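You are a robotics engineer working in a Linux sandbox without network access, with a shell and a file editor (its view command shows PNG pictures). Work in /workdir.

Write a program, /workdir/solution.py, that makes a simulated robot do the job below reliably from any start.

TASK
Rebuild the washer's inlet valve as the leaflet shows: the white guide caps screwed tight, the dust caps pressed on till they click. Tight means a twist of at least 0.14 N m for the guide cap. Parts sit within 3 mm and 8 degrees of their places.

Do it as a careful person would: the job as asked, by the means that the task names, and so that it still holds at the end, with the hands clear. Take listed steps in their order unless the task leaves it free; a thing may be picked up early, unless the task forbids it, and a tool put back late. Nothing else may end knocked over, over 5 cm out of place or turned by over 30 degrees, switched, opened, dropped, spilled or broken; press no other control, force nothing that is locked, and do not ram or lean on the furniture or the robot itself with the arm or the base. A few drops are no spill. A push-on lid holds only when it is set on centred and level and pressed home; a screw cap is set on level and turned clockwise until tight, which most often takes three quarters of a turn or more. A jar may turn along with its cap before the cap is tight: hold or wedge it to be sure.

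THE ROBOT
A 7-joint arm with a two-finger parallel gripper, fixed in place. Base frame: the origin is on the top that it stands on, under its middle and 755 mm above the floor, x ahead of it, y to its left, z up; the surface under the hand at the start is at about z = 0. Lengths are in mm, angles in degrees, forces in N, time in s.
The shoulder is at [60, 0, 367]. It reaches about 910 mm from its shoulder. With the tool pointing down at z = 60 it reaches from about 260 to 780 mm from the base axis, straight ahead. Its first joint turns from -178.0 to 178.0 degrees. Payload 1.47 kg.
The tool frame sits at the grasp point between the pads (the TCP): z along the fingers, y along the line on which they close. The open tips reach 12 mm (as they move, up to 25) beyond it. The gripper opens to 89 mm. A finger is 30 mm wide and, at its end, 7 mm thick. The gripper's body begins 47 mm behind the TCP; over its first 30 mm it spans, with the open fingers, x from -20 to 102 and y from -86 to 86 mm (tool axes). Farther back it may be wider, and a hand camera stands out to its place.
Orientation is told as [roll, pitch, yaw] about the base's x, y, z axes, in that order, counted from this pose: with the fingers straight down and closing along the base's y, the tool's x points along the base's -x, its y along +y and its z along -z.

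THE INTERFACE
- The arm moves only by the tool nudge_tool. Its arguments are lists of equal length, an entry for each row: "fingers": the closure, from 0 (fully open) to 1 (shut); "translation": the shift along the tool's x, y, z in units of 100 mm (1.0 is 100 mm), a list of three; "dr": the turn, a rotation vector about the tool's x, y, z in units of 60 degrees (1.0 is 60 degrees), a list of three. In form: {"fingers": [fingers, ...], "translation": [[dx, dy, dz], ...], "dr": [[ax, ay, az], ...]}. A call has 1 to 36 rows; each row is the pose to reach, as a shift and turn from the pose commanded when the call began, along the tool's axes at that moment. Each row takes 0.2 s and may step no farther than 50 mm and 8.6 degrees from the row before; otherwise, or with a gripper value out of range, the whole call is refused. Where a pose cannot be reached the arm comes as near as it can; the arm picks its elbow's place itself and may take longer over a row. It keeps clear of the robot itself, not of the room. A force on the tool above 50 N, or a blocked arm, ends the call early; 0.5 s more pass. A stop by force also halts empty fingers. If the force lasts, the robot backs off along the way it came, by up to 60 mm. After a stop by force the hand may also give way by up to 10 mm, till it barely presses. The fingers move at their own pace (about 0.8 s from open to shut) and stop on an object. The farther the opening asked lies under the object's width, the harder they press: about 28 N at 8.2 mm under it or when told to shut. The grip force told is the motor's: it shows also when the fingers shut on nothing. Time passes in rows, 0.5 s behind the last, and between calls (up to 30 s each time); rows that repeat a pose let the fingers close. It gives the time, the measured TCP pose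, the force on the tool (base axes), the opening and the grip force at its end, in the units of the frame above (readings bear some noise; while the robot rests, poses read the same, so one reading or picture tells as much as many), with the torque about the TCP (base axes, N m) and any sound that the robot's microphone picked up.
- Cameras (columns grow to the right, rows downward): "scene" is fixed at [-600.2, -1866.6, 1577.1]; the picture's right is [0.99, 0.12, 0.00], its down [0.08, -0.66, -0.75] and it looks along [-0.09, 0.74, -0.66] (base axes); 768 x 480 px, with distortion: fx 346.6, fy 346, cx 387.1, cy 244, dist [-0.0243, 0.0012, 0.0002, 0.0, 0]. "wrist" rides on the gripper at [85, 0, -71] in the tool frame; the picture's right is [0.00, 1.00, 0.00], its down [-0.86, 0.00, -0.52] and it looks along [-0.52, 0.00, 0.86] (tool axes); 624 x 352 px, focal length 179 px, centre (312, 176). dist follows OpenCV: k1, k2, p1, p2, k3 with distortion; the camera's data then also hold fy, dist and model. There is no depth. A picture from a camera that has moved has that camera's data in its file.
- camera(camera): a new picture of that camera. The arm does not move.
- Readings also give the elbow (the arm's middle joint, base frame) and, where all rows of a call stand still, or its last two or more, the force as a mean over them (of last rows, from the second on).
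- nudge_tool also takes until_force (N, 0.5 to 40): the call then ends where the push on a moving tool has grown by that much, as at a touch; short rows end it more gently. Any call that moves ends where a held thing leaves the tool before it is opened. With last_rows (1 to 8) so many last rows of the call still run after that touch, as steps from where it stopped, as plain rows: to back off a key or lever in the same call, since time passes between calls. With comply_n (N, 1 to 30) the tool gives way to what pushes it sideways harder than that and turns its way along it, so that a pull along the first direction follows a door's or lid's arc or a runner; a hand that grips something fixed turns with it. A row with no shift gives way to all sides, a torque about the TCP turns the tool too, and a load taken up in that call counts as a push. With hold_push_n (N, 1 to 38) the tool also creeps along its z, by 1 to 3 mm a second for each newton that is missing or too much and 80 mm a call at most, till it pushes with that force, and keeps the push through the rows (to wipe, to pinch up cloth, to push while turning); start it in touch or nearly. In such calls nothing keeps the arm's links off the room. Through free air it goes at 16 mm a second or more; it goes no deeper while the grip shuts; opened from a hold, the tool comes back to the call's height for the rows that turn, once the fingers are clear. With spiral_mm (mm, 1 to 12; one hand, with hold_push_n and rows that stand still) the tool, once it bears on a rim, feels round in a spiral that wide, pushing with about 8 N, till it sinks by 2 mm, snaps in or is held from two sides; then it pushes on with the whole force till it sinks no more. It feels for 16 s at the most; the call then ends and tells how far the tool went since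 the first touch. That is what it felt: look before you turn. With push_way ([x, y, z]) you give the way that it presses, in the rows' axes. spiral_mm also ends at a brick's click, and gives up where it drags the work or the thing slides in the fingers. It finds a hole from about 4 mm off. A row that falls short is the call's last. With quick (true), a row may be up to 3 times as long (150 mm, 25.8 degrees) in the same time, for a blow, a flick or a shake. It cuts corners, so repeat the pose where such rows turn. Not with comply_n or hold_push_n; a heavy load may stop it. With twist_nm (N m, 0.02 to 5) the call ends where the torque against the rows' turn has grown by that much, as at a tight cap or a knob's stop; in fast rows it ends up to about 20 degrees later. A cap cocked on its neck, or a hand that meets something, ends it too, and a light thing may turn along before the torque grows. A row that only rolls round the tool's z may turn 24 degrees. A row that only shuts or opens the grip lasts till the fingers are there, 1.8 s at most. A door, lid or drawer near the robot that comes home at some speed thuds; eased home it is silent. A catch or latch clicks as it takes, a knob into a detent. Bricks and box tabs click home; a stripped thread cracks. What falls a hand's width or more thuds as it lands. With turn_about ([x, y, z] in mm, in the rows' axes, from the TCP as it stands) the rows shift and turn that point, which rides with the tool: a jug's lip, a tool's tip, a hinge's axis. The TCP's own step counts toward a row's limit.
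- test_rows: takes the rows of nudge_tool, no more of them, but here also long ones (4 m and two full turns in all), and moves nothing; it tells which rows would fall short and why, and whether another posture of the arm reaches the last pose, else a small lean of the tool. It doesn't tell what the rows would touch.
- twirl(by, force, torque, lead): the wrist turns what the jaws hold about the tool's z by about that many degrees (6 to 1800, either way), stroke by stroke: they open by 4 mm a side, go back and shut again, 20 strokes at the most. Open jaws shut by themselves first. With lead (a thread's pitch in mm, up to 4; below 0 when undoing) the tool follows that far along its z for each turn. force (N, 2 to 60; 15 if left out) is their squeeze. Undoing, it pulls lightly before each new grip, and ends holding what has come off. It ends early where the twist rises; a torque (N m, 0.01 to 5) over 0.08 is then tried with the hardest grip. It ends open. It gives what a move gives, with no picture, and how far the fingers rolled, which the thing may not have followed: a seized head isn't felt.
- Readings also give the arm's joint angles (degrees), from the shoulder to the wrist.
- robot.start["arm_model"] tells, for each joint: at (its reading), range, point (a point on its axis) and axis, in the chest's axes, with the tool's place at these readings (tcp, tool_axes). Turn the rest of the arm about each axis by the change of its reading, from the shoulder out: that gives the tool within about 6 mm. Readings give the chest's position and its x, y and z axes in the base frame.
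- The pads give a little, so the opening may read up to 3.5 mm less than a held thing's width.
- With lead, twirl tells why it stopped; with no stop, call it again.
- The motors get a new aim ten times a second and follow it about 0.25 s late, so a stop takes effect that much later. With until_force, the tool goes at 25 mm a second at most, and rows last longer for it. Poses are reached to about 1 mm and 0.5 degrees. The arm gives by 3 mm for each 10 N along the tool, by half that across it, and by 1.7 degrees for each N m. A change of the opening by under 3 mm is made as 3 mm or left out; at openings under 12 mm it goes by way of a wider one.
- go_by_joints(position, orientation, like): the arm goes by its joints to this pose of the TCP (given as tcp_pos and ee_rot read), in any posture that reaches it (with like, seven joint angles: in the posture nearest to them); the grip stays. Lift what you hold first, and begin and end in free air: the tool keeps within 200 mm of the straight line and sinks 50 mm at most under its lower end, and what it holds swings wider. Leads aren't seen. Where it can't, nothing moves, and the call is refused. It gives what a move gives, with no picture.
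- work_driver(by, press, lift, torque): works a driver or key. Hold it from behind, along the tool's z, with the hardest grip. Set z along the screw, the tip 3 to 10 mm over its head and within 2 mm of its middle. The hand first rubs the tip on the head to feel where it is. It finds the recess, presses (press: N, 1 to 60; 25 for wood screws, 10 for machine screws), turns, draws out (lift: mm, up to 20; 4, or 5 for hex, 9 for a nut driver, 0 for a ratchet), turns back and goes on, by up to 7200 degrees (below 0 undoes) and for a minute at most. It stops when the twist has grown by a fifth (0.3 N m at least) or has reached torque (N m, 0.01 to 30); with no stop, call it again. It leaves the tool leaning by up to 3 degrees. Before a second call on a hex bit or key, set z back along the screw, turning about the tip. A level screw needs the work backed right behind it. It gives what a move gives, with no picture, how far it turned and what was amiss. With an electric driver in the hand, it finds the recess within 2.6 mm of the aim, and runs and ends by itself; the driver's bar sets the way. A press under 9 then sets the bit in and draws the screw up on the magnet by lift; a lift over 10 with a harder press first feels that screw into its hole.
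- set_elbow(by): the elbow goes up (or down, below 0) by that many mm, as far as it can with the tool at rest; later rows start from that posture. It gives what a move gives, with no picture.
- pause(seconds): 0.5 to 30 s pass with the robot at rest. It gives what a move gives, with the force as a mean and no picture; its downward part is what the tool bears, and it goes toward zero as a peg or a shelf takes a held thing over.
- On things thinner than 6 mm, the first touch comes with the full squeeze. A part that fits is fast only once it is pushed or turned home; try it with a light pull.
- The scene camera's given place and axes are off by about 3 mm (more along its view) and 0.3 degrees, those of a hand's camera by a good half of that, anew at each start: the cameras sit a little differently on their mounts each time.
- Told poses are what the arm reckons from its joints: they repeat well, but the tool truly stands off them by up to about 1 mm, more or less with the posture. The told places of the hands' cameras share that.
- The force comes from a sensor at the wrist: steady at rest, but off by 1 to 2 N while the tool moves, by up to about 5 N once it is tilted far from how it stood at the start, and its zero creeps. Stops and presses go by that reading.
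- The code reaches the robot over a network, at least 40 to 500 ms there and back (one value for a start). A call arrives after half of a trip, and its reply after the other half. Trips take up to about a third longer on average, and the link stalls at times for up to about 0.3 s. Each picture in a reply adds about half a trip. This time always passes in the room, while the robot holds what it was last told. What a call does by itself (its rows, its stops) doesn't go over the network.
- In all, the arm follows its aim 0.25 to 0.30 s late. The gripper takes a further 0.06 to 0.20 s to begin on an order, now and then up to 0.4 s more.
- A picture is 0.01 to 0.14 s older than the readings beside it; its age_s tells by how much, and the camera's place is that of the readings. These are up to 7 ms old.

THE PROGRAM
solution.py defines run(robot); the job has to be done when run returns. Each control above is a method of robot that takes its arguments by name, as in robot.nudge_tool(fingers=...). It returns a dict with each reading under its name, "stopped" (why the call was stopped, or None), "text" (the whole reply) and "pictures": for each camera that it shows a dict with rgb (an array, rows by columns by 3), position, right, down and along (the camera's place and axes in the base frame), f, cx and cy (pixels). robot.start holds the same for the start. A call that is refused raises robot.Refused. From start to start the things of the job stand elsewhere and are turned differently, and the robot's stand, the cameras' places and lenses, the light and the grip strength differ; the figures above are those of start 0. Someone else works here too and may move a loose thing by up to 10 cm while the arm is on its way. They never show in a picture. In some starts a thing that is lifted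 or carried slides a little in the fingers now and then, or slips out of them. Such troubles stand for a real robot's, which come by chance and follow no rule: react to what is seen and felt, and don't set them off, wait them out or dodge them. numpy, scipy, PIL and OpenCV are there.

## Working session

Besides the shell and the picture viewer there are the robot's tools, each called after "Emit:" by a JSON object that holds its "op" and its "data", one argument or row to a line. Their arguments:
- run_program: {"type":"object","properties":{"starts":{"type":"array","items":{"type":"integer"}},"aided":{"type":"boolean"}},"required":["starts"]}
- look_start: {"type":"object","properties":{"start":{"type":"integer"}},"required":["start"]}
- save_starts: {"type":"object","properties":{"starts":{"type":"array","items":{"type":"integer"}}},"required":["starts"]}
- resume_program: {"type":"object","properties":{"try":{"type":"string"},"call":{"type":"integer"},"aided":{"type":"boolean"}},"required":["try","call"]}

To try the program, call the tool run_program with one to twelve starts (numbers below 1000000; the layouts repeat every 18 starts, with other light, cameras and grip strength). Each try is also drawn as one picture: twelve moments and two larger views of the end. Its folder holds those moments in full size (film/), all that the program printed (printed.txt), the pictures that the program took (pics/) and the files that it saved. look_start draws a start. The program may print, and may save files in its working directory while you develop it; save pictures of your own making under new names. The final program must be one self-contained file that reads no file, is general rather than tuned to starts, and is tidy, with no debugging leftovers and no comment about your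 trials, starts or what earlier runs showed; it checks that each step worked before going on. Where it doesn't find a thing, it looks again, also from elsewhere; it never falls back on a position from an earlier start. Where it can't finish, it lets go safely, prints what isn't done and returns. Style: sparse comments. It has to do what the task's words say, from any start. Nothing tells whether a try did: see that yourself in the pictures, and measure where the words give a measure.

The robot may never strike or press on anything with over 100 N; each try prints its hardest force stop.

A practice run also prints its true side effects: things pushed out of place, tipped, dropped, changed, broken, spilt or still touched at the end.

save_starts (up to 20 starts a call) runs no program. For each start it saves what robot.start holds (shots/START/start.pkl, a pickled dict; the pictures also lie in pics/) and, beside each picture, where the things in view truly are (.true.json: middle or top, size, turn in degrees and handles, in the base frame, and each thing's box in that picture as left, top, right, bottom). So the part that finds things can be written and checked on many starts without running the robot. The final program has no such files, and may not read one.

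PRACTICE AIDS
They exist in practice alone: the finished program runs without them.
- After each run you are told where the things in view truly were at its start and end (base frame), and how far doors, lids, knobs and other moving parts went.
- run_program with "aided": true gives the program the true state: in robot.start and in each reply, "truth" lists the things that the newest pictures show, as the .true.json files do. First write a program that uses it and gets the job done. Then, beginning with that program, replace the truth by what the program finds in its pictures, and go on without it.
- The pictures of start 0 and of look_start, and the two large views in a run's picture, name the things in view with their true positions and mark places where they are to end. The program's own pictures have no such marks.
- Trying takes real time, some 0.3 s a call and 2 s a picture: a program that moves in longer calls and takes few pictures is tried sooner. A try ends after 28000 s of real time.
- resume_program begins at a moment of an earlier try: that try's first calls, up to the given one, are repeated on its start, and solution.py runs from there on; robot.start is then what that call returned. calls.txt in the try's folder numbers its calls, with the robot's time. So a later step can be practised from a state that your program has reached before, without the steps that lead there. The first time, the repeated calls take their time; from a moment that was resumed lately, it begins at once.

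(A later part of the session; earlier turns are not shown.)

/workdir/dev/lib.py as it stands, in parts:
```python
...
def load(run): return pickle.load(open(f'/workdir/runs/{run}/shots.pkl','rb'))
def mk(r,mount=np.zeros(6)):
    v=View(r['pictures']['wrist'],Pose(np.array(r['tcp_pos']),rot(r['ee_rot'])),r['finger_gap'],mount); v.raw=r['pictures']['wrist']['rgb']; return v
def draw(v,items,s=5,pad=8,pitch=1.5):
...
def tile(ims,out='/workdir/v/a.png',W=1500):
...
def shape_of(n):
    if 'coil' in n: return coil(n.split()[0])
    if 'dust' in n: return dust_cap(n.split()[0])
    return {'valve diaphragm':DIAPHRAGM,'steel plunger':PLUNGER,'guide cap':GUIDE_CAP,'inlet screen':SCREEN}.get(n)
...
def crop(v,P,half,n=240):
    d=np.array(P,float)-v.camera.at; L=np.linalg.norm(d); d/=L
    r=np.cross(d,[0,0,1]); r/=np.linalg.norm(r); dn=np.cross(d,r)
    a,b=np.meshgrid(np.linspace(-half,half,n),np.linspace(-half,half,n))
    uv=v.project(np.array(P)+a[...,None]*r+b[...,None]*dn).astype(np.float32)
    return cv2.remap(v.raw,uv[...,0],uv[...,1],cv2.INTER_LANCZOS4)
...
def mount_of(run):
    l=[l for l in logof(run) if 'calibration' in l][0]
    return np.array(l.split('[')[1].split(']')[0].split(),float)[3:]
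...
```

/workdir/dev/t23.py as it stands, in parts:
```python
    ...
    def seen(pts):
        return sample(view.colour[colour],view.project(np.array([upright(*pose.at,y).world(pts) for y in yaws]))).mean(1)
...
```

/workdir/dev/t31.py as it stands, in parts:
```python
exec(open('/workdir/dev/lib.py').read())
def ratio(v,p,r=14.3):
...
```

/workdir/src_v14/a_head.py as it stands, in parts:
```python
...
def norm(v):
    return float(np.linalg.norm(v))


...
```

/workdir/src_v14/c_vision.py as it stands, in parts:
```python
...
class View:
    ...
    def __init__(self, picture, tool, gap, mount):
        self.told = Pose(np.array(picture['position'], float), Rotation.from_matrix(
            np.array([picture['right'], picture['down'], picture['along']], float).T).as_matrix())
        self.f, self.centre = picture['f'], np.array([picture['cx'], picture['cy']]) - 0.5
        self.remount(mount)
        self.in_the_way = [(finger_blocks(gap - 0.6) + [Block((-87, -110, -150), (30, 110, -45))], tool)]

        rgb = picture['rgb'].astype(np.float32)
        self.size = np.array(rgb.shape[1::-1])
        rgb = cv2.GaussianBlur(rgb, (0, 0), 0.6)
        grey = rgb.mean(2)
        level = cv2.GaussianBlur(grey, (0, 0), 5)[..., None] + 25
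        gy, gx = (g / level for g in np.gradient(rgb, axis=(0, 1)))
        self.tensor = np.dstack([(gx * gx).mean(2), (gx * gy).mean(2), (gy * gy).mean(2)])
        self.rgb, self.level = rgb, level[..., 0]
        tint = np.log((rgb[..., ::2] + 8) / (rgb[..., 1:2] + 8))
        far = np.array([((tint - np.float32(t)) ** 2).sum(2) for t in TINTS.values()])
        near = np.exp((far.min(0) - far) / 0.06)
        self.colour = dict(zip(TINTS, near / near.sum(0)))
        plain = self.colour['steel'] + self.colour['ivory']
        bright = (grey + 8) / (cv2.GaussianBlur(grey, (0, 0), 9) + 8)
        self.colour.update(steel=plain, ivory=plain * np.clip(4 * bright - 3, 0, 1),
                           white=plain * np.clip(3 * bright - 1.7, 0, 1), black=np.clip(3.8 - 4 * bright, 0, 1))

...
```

```bash
cd /workdir; cat > dev/f.sh <<'E'
f(){ grep -E "=====|FOUND|near|grasp|SETB|STUCK|ASIDE|>>|ODD|examine|mouth|trays|${4:-zzz}" runs/$1/log.txt | sed -E 's/pic t[0-9]+ .*ODD/ODD/' | awk -v a=$2 -v b=$3 '{n=substr($1,2)+0; k=$0; sub(/^#[0-9]+ +/,"",k); if(n<a||n>b) next; if (k ~ /^ODD/) {if (!(k in seen)) print; seen[k]=1} else print}' | sed -E 's/\.00//g; s/; the commanded pose is now the measured one//' | cut -c1-200; }
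E
. dev/f.sh; echo 37; f 015_start37 0 260; echo 39;  f 015_start39 0 60; echo 40; f 015_start40 0 60
```

```text
37
#30 trays [[[241.43 45.08 0] -0.15] [[241.22 -545.34 0] -0.09]]
#30 ===== plunger
#39 examine plunger [241.43 -19.42 19.50] 1.05 0 -> [[240.23 -19.82 19.50] 1.81 0]
#40 grasp -5 [0 -9.59 180] 23 [2.66 0 40.56] None
#44 near plunger 0.36 [240.50 -19.65 5] -90
#61    ODD [[steel plunger [225 -116 5] 71 90]]
#64 examine plunger [290.93 -29.92 19.50] 1.21 0 -> [[302.53 -28.72 19.50] 0.82 0]
#64 FOUND [302.06 -28.59 19.50] [0 0 1] 1.21
#65 grasp -5 [0 -0.88 180] 23 [0.24 0 40.78] None
#69 near plunger 0.20 [303.27 -39.64 5] 0
#72 SETBACK the fingers met something beside it
#82 examine plunger [313.43 -38.92 19.50] 1.21 0 -> [[307.43 -26.52 19.50] 0.70 0]
#82 FOUND [306.77 -27.58 19.50] [0 0 1] 1.21
#83 grasp -5 [0 -0.24 180] 23 [0.07 0 40.78] None
#87 near plunger 0.17 [295.44 -38.55 5] 0
#90 SETBACK the fingers met something beside it
#100 examine plunger [287.93 -26.92 19.50] 1.20 0 -> [[292.33 -35.32 19.50] 0.75 0]
#100 FOUND [290.30 -33.33 19.50] [0 0 1] 1.20
#101 grasp 8.16 [0 -2.42 90] 23 [0.68 0 40.77] guide cap
#102 grasp -4.47 [0 -0.57 -165] 52 [0.13 0 37.02] None
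#106 near guide cap 0.65 [304.58 -26.57 5] -90
#112 ASIDE [396.43 85.08 0] [0 -1 180] 0.41 -0.36
#122 SETBACK a guide cap was in its way
#128    ODD [[steel plunger [225 -116 5] 71 90] [guide cap [396 85 30] -118 0]]
#135 examine plunger [197.93 -67.42 9.20] 0.67 90 -> None
#138 examine plunger [353.93 -37.42 19.50] 0.58 0 -> None
#145    ODD [[guide cap [396 85 30] -118 0]]
#145 examine plunger [141.65 164.72 4.20] 0.56 90 -> [[132.22 163.51 4.20] 0.55 90]
#155 examine plunger [225.28 -117.69 4.20] 1.31 90 -> [[225.67 -114.85 4.20] 1.19 90]
#155 FOUND [225.84 -115 4.20] [-0.98 0.21 0] 1.31
#157 grasp 2.43 [0 15 167.63] 22.40 [16.19 0 30.01] plunger
#157 SETBACK it is out of reach
#166 examine plunger [441.78 -53.09 14.50] 1.23 0 -> [[433.13 -61.71 4.20] 0.55 90]
#169 examine plunger [432.55 -102.28 14.50] 1.21 0 -> [[422.23 -105.15 14.50] 0.53 0]
#172 examine plunger [253.21 -250.09 12.70] 1.19 90 -> [[262.24 -251.28 23] 0.79 0]
#172 FOUND [261.29 -252.42 23] [0 0 1] 1.19
#173 grasp -3.86 [0 0 135] 23 [8 -0 40.78] None
#177 near plunger 0.22 [258.09 -257.07 8.50] 0
#179 >> stopped in row 6: the force on the tool passed its limit at 50 N (the readings are from after the stop) [252.60 -251.20 70] [252.40 -250.90 50.80]
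#179 SETBACK the hand met something
#188 examine plunger [225.31 -117.69 4.20] 1.39 90 -> [[224.87 -118.12 4.20] 1.14 90]
#188 FOUND [225.05 -119.13 4.20] [-0.96 0.27 0] 1.39
#189 grasp 3.33 [0 15 164.09] 16.40 [16.19 0 30.01] plunger
#189 SETBACK it is out of reach
#198 examine plunger [284.18 -263.37 12.70] 1.32 90 -> [[289.29 -249.66 12.70] 1.03 90]
#198 FOUND [289.10 -250.11 12.70] [-0.97 0.25 0] 1.32
#199 grasp 4.20 [0 0 75.50] 43 [-0 -14.50 21.67] plunger
#199 SETBACK it is out of reach
#201 ===== blue dust cap
#209 examine blue dust cap [176.72 -509.34 23.70] 1.09 0 -> [[177.92 -510.54 23.70] 1.16 0]
#209 mouth 1.01 True
#210 grasp -5 [0 0 180] 46 [0 0 43.50] None
#214 near blue dust cap 0.69 [177.63 -509.99 5] -90
#231    ODD [[guide cap [396 85 30] -118 0] [blue dust cap [155 -479 21] 40 90]]
#234 examine blue dust cap [154.93 -479.34 20.80] 0.83 90 -> [[155.33 -479.74 20.80] 0.59 90]
#260    ODD [[steel plunger [225 -116 5] 71 90] [guide cap [396 85 30] -118 0] [blue dust cap [155 -479 21] 40 90]]
39
#28 trays [[[290.50 -3.12 0] -0.14] [[290.15 -594.22 0] -0.09]]
#28 ===== plunger
#35 examine plunger [290.50 -70.62 19.50] 1.02 0 -> [[290.10 -71.02 19.50] 2.07 0]
#36 grasp -5 [0 -1.33 180] 23 [0.37 0 40.78] None
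#40 near plunger 0.13 [289.76 -70.69 5] 0
#40 SETBACK first it is not where it was seen
#42 ===== blue dust cap
#50 examine blue dust cap [227.15 -561.22 23.70] 1.09 0 -> [[226.75 -561.62 23.70] 1.17 0]
#50 mouth 1.02 True
#51 grasp -5 [0 0 180] 46 [0 0 43.50] None
#55 near blue dust cap 0.69 [226.69 -560.98 5] -90
40
#28 trays [[[241.30 45.11 0] 0.03] [[242.82 -544.76 0] 0.19]]
#28 ===== plunger
#35 examine plunger [290.80 -29.89 19.50] 1.29 0 -> [[300.80 -27.89 19.50] 0.75 0]
#36 grasp -5 [0 -1.19 180] 23 [0.33 0 40.78] None
#40 near plunger 0.17 [306.07 -38.38 5] 0
#41 SETBACK first the hand met something
#43 ===== blue dust cap
#51 examine blue dust cap [179.82 -510.26 23.70] 1.05 0 -> [[180.22 -509.86 23.70] 1.16 0]
#51 mouth 1.01 True
#52 grasp -5 [0 0 180] 46 [0 0 43.50] None
#56 near blue dust cap 0.03 [177.14 -511.02 5] -90
#56 SETBACK first it is not where it was seen
#58 ===== diaphragm
```

```bash
cd /workdir; . dev/f.sh; g(){ f "$@" | sed -E 's/\[(steel plunger \[225|guide cap \[396)[^]]*\][^]]*\] ?//g' | grep -v "ODD \[\]"; }; echo 37; g 015_start37 230 1100 | grep -vE "examine.*(None|0\.[56][0-9] [0-9.]+\]$)" | head -46; echo 38; g 015_start38 60 800 | grep -vE "examine.*None" | head -70
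```

```text
37
#231    ODD [[blue dust cap [155 -479 21] 40 90]]
#260    ODD [[blue dust cap [155 -479 21] 40 90]]
#347 grasp -3.80 [0 0 -49.94] 45.60 [-17 -0 21.53] None
#352 near blue dust cap 0.61 [166.95 -493.08 20.80] 40.06
#352 mouth 1.13 True
#352 FOUND [154.68 -478.75 20.80] [-0.66 0.75 0] 0.82
#353 grasp -3.80 [0 0 -48.66] 45.60 [-17 -0 21.53] None
#357 near blue dust cap 0.61 [167.36 -493.09 20.80] 41.34
#363    ODD [[blue dust cap [154 -478 42] 41 90]]
#364 ASIDE [396.43 165.08 0] [0 75 90] 15 4.09
#378    ODD [[blue dust cap [397 178 20] -154 0]]
#381 examine blue dust cap [397.21 176.22 18.70] 0.60 0 -> [[397.61 178.29 18.70] 1.28 0]
#381 mouth 1 True
#381 FOUND [397.68 177.87 18.70] [0 0 1] 0.60
#382 grasp -5 [0 0 180] 46 [0 0 43.50] None
#386 near blue dust cap 0.73 [397.30 178.19 0] -90
#402 ===== diaphragm
#406    ODD [[blue dust cap [398 179 20] -154 0]]
#408 >> out of reach, approached as far as the arm can: row 3 (row 3: the arm would meet the robot's body; short by 18.0 mm and 0.0 degrees) [215.30 169.50 119.90] [192.60 143.10 119.70]
#409 >> out of reach, approached as far as the arm can: row 1 (row 1: the arm would meet the robot's body; short by 18.0 mm and 0.0 degrees) [192.60 143.10 119.70] [192.80 143.10 119.60]
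#410    ODD [[blue dust cap [398 179 20] -154 0]]
#410 examine diaphragm [179.93 45.08 12.85] 0.98 0 -> [[180.33 45.48 12.85] 1.29 0]
#411 grasp -4.88 [0 -16 150] 28 [2.62 0 34.06] None
#416 near diaphragm 0.69 [179.93 45.84 5] -90
#427 >> heard: thud [264.40 -106 120.70] [274 -100.20 120.30]
#437    ODD [[valve diaphragm [245 -76 8] -81 0] [blue dust cap [398 179 20] -154 0]]
#441 examine diaphragm [247.43 -73.42 12.85] 0.59 0 -> [[245.33 -74.70 7.85] 1.04 0]
#441 FOUND [245.71 -75.37 7.85] [0 0 1] 0.59
#442 grasp -3.28 [0 -6.94 90] 28 [-6.85 -0 34.36] None
#447 near diaphragm 0.71 [245.96 -75.07 0] -90
#463 ===== screen
#470 examine screen [233.72 -579.84 15.65] 0.87 0 -> [[234.92 -580.24 15.65] 0.90 0]
#471 grasp -5 [0 0 90] 17 [0 0 38.46] None
#475 near screen 0.47 [234.98 -579.69 5] -90
#495 examine screen [257.72 -453.84 15.65] 0.92 0 -> [[258.92 -455.04 15.65] 1.05 0]
#495 FOUND [258.95 -454.74 15.65] [0 0 1] 0.92
#496 grasp -5 [0 0 150] 17 [0 0 38.46] None
#500    ODD [[valve diaphragm [246 -75 8] -78 0] [blue dust cap [398 179 20] -154 0]]
#500 near screen 0.46 [258.89 -454.34 5] -36
#516 ===== guide cap
#520    ODD [[valve diaphragm [246 -75 8] -78 0] [blue dust cap [398 179 20] -154 0]]
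#523 examine guide cap [299.93 115.58 35] 1.16 0 -> [[300.33 115.18 35] 1.29 0]
#524 grasp -5 [0 0 180] 52 [0 0 37.02] None
#528 near guide cap 0.60 [300.45 115.61 5] -90
#545    ODD [[guide cap [226 -9 24] 22 90] [blue dust cap [398 179 20] -154 0]]
#548    ODD [[valve diaphragm [246 -75 8] -78 0] [guide cap [226 -9 24] 22 90] [blue dust cap [398 179 20] -154 0]]
38
#60 near red dust cap 0.71 [178.26 -530.12 5] -90
#77    ODD [[inlet screen [286 -451 14] 49 90] [red dust cap [249 -498 21] 128 90]]
#80 examine red dust cap [249.81 -496.67 27.50] 0.56 17 -> [[248.61 -497.87 20.80] 0.56 90]
#106    ODD [[red dust cap [249 -498 21] 128 90]]
#138 examine red dust cap [254.31 -495.17 23.70] 0.61 0 -> [[249.11 -497.97 20.80] 0.60 90]
#196 examine red dust cap [254.31 -495.17 23.70] 0.61 0 -> [[249.11 -498.77 20.80] 0.57 90]
#197 grasp -4.40 [0 0 -139.55] 45.60 [-17 0 17.53] None
#201 near red dust cap 0.64 [235.18 -510.28 20.80] -49.55
#201 mouth 0.42 True
#201 FOUND [249.38 -498.06 20.80] [-0.78 -0.63 -0] 0.61
#204 grasp -3.36 [0 15 -141.06] 45.60 [18.23 0 22.16] None
#208 near red dust cap 0.59 [264.62 -486.22 20.80] 128.94
#214    ODD [[inlet screen [286 -451 14] 49 90] [red dust cap [250 -498 42] 128 90]]
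#218 ASIDE [396.81 215.19 0] [0 -35 -90] 40 10.14
#220 >> heard: thud [246.40 -499.90 160.60] [306.60 -205.90 159.20]
#220 >> stopped in row 11: the held thing left the tool [246.40 -499.90 160.60] [306.60 -205.90 159.20]
#220 SETBACK it slipped out of the fingers
#225    ODD [[inlet screen [286 -451 14] 49 90] [red dust cap [350 -283 16] -83 90]]
#228    ODD [[red dust cap [350 -283 16] -83 90]]
#228 examine red dust cap [349.85 -284.37 22.50] 0.75 17 -> [[349.46 -282.28 15.80] 0.61 90]
#286 examine red dust cap [349.84 -284.37 22.50] 0.52 17 -> [[349.44 -283.10 15.80] 0.61 90]
#393 STUCK no red dust cap is in sight
#395 ===== diaphragm
#402 examine diaphragm [180.31 95.19 12.85] 1.03 0 -> [[180.71 95.59 12.85] 1.25 0]
#403 grasp -5 [0 -13.50 180] 28 [2.22 0 34.16] None
#407 near diaphragm 0.73 [179.75 95.36 5] -90
#427 examine diaphragm [277.81 56.19 12.85] 1.10 0 -> [[278.21 56.59 12.85] 1.23 0]
#427 FOUND [278.17 56.64 12.85] [0 0 1] 1.10
#428 grasp 0 [0 -3.44 180] 28 [0.57 0 34.41] guide cap
#429 grasp -4.94 [0 0 -165] 52 [0 0 37.02] None
#433 near guide cap 0.65 [300.29 95.29 5] -90
#439 ASIDE [396.81 135.19 0] [0 0 180] 0.14 -0.45
#449 SETBACK a guide cap was in its way
#455    ODD [[red dust cap [350 -283 16] -83 90]]
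#458 examine diaphragm [277.81 56.19 12.85] 1.12 0 -> [[278.21 56.59 12.85] 1.24 0]
#458 FOUND [278.34 56.49 12.85] [0 0 1] 1.12
#460 grasp -3.12 [0 -3.43 90] 28 [8.57 0 34.41] None
#464 near diaphragm 0.67 [278.22 56.77 5] -90
#480 ===== screen
#484    ODD [[inlet screen [286 -451 14] 49 90] [red dust cap [350 -283 16] -83 90]]
#487 examine screen [234.10 -529.67 15.65] 0.87 0 -> [[235.30 -530.07 15.65] 0.89 0]
#488 grasp -5 [0 0 90] 17 [0 0 38.46] None
#492 near screen 0.51 [235.73 -529.85 5] -96
#512 examine screen [253.60 -441.17 15.65] 0.95 0 -> [[253.20 -443.17 15.65] 0.93 0]
#512 FOUND [253.50 -443.77 15.65] [0 0 1] 0.95
#513 grasp -5 [0 0 150] 17 [0 0 38.46] None
#517 near screen 0.53 [254.06 -442.36 5] -42
#533 ===== yellow coil
#540 examine yellow coil [295.60 -559.67 18.95] 1.11 0 -> [[296 -560.07 18.95] 1.59 0]
#543 near yellow coil 0.78 [295.54 -560.19 5] -90
#544 grasp -5 [0 0 180] 45 [0 0 34.56] None
#548 near yellow coil 0.63 [295.17 -560.05 5] -90
#565    ODD [[yellow solenoid coil [267 -406 20] 86 90] [inlet screen [286 -451 14] 49 90] [red dust cap [350 -283 16] -83 90]]
#568 examine yellow coil [264.10 -405.17 20.60] 0.55 90 -> [[266.90 -407.97 20.60] 1.03 90]
#568 FOUND [267.17 -408.16 20.60] [1 -0.06 0] 0.55
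#569 grasp 1.25 [0 0 176.83] 45.20 [-17 0 17.55] blue coil
#572 near blue coil 0.81 [295.99 -430.45 5] -90
#573 grasp 0.07 [0 0 -162] 45 [0 0 34.56] diaphragm
#577 near blue coil 0.65 [295.66 -429.94 5] -90
#580 SETBACK the fingers met something beside it
#587    ODD [[yellow solenoid coil [267 -408 20] 86 90] [inlet screen [286 -451 14] 49 90] [red dust cap [350 -283 16] -83 90]]
#590 examine yellow coil [267.10 -411.17 20.60] 0.52 90 -> [[266.70 -409.97 20.60] 1 90]
#590 FOUND [266.74 -410.12 20.60] [1 -0.07 0] 0.52
#593 grasp 2.41 [0 -15 175.99] 45.20 [-17.20 0 26.05] blue coil
#596 near blue coil 0.81 [296.10 -430.03 5] -90
#597 grasp 0.04 [0 0 -171] 45 [0 0 34.56] diaphragm
#601 near blue coil 0.65 [295.63 -430.19 5] -90
#604 SETBACK the fingers met something beside it
#614 examine yellow coil [266.74 -410.12 20.60] 0.52 90 -> [[266.34 -410.52 20.60] 0.99 90]
#614 FOUND [266.73 -410.23 20.60] [1 -0.07 0] 0.52
```

```bash
cd /workdir; cat > dev/t32.py <<'E'
exec(open('/workdir/dev/lib.py').read())
ims=[]
for run in sys.argv[1:]:
  m=mount_of(run); best={}
  for n,r in load(run):
    cam=np.array(r['pictures']['wrist']['position'])
    for t in r['truth'] or []:
        if shape_of(t['name']) and t['tilt']>5 and t['centre'][2]<45:
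            d=norm(t['centre']-cam); k=(t['name'],round(t['centre'][0]/8),round(t['centre'][1]/8))
            if norm(np.array(t['centre'])-r['tcp_pos'])>45 and (k not in best or d<best[k][0]): best[k]=(d,n,r,t)
  for d,n,r,t in best.values():
    im=crop(mk(r,m),t['centre'],45,200); cv2.putText(im,f"{run[-2:]} {n} {t['name'][:9]} {t['tilt']} d{d:.0f}",(2,12),0,0.42,(255,255,255),1); ims.append(im)
tile(ims,W=1430)
E
python dev/t32.py 015_start37 015_start38 015_start39 015_start40
```

```text
(no output)
```

View /workdir/v/a.png

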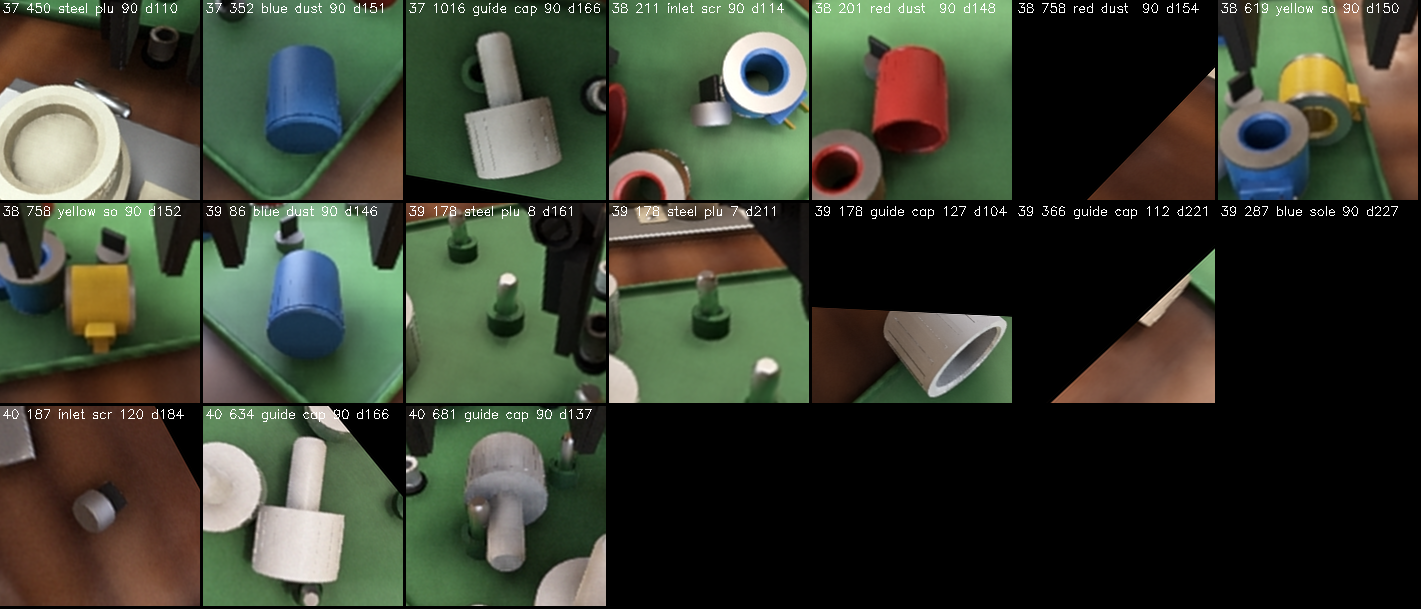

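```bash
cd /workdir; awk '{n=substr($1,2)+0; if (n>=89 && n<=182) print}' runs/015_start39/log.txt | grep -vE "stock|near|between" | sed -E 's/\.00//g' | cut -c1-250 | head -50; sed -n '1,400p' runs/015_start39/calls.txt | awk '$1+0>=93 && $1+0<=106' | cut -c1-200
```

```text
#89    pic t180 [226.80 -515.70 41.70] gap 45.60 J [-47 43 -23 116 66 21 102] [blue dust cap [231 -518 21] -138 90 4] [[[281 -284] -91]] ODD [[blue dust cap [231 -518 21] -138 90]]
#92    pic t184 [227 -515.30 63.30] gap 31.60 J [-45 40 -26 117 63 23 105] [blue dust cap [231 -518 42] -137 90 26] [[[281 -284] -91]] ODD [[blue dust cap [231 -518 42] -137 90]]
#93 reaches [445.50 137.87 23.22] [0 75 90] every row is in reach
#93 ASIDE [445.50 116.88 0] [0 75 90] 0.21 0.06
#107    pic t219 [410.80 206.30 150.20] gap 88.70 J [28 7 2 142 -1 31 31] [blue dust cap [444 113 20] -2 0 0] [[[281 -284] -91]] ODD [[blue dust cap [444 113 20] -2 0]]
#111    pic t235 [410.30 5.90 150.20] gap 88.70 J [12 -2 -11 153 -1 28 2] [guide cap [350 -5 35] -90 0 5] [[[281 -284] -91]] ODD [[blue dust cap [444 113 20] -2 0]]
#114    pic t249 [359.80 112 120.20] gap 88.70 J [21 0 0 160 0 21 20] [guide cap [350 65 35] -90 0 5] [[[281 -284] -91]] ODD [[blue dust cap [444 113 20] -2 0]]
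#114 examine blue dust cap [444.80 111.98 18.70] 1.27 0 -> [[444.48 111.59 18.70] 1.25 0]
#114 mouth 1.04 True
#114 FOUND [444.45 111.47 18.70] [0 0 1] 1.27
#115 reaches [444.45 111.47 43.50] [0 0 180] every row is in reach
#115 grasp -5 [0 0 180] 46 [0 0 43.50] None
#119    pic t257 [444.90 112.20 78.20] gap 45.90 J [18 19 -1 143 1 18 15] [blue dust cap [444 113 20] -2 0 0] [[[281 -284] -91]] ODD [[blue dust cap [444 113 20] -2 0]]
#122    pic t261 [444.40 111.60 43.60] gap 45.90 J [18 26 -1 142 2 12 15] [blue dust cap [444 113 20] -2 0 0] [[[281 -284] -91]] ODD [[blue dust cap [444 113 20] -2 0]]
#125    pic t265 [443.90 111.50 65.30] gap 31.60 J [18 21 -1 143 2 16 15] [blue dust cap [444 112 41] -2 0 22] [[[281 -284] -91]]  
#135 ===== diaphragm
#139    pic t291 [310.30 -2.90 149.70] gap 88.70 J [13 -22 -18 172 -14 30 8] [guide cap [350 -5 35] -90 0 5] [[[281 -284] -91]] ODD [[blue dust cap [444 113 20] -2 0]]
#142    pic t308 [228.60 144.90 120.30] gap 88.70 J [25 -20 24 178 22 21 117] [valve diaphragm [230 60 13] -90 0 5] [[[281 -284] -91]] ODD [[blue dust cap [444 113 20] -2 0]]
#142 examine diaphragm [229 59.88 12.85] 1.06 0 -> [[229.40 59.48 12.85] 1.30 0]
#143 reaches [233.76 59.72 39.06] [0 -9.84 180] every row is in reach
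#143 grasp -5 [0 -9.84 180] 28 [1.62 0 34.29] None
#147    pic t318 [233.90 59.90 73.90] gap 28.50 J [28 -3 -10 177 10 16 9] [valve diaphragm [230 60 13] -90 0 5] [[[281 -284] -91]] ODD [[blue dust cap [444 113 20] -2 0]]
#150    pic t322 [234 59.40 39.10] gap 28.50 J [27 12 2 172 45 6 -16] [valve diaphragm [230 60 13] -90 0 5] [[[281 -284] -91]] ODD [[blue dust cap [444 113 20] -2 0]]
#164    pic t344 [310.80 -2.80 150] gap 88.70 J [14 -22 -19 172 -14 30 9] [guide cap [350 -5 35] -90 0 5] [[[281 -284] -91]] ODD [[blue dust cap [444 113 20] -2 0]]
#167    pic t361 [276.80 130.10 120.30] gap 88.70 J [17 -12 18 172 12 20 113] [steel plunger [290 60 20] -90 0 5] [[[281 -284] -91]] ODD [[blue dust cap [444 113 20] -2 0]]
#167 examine diaphragm [277 44.88 12.85] 1.01 0 -> [[276.60 46.08 12.85] 1.26 0]
#167 FOUND [276.81 45.81 12.85] [0 0 1] 1.01
#168 reaches [278.03 47.03 39.37] [-0 -3.98 -135] every row is in reach
#168 grasp -2.64 [-0 -3.98 -135] 28 [0.66 0 34.40] None
#172    pic t372 [278 46.80 74.30] gap 27.60 J [25 0 -16 174 -15 8 -21] [steel plunger [290 60 20] -90 0 5] [[[281 -284] -91]] ODD [[blue dust cap [444 113 20] -2 0]]
#175    pic t376 [277.50 46.30 39.20] gap 27.60 J [23 14 -12 172 -12 -3 -22] [valve diaphragm [277 46 13] -139 0 5] [[[281 -284] -91]] ODD [[blue dust cap [444 113 20] -2 0]]
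#178    pic t380 [277.60 46 61.50] gap 12.70 J [25 6 -14 174 -13 4 -22] [valve diaphragm [277 47 34] -140 6 25] [[[281 -284] -91]] ODD [[valve diaphragm [277 47 34] -140 6] [steel plunger [291 0 20] -95 8] [steel plunger [291 -66 20] -86 7] [guide ca
93 184.9 s test_rows
94 186.6 s nudge_tool
95 192.1 s nudge_tool
96 193.4 s nudge_tool
97 196.3 s nudge_tool
98 202.0 s nudge_tool
99 205.4 s nudge_tool
100 207.1 s nudge_tool
101 208.3 s nudge_tool
102 210.0 s nudge_tool
103 213.1 s nudge_tool
104 216.3 s nudge_tool
105 217.5 s nudge_tool
106 218.8 s go_by_joints
```

```bash
cd /workdir; cat > dev/t33.py <<'E'
exec(open('/workdir/dev/lib.py').read())
S=dict(load('015_start39'))
for n in (172,175,178): print(n,[(t['name'][:9],t['centre'],t['tilt']) for t in S[n]['truth'] if 'guide' in t['name'] or 'tray' in t['name']],S[n]['force'],S[n]['elbow'])
tile([S[n]['pictures']['wrist']['rgb'][::-1,::-1] for n in (175,178)],W=1300)
E
python dev/t33.py; sed -n '1,400p' runs/015_start39/calls.txt | awk '$1+0>=172 && $1+0<=179' | cut -c1-200
```

```text
172 [('guide cap', [350.0, 65.0, 35.0], 0), ('guide cap', [350.0, -5.0, 35.0], 0), ('guide cap', [350.0, -75.0, 35.0], 0)] [0.4, -0.2, 0.4] [114.0, 10.0, 660.0]
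175 [('guide cap', [350.0, 65.0, 35.0], 0), ('guide cap', [350.0, -5.0, 35.0], 0), ('guide cap', [350.0, -75.0, 35.0], 0), ('green par', [290.0, -5.0, 8.0], 0)] [-0.2, -0.2, 0.1] [176.1, 37.2, 638.0]
178 [('guide cap', [353.0, 123.0, 24.0], 127), ('guide cap', [351.0, -3.0, 36.0], 0), ('guide cap', [350.0, -72.0, 35.0], 0)] [0.4, -0.5, -2.8] [137.0, 20.8, 654.0]
172 371.7 s camera
173 373.9 s nudge_tool
174 375.9 s nudge_tool
175 376.2 s camera
176 378.5 s nudge_tool
177 380.0 s nudge_tool
178 380.3 s camera
179 382.3 s nudge_tool
```

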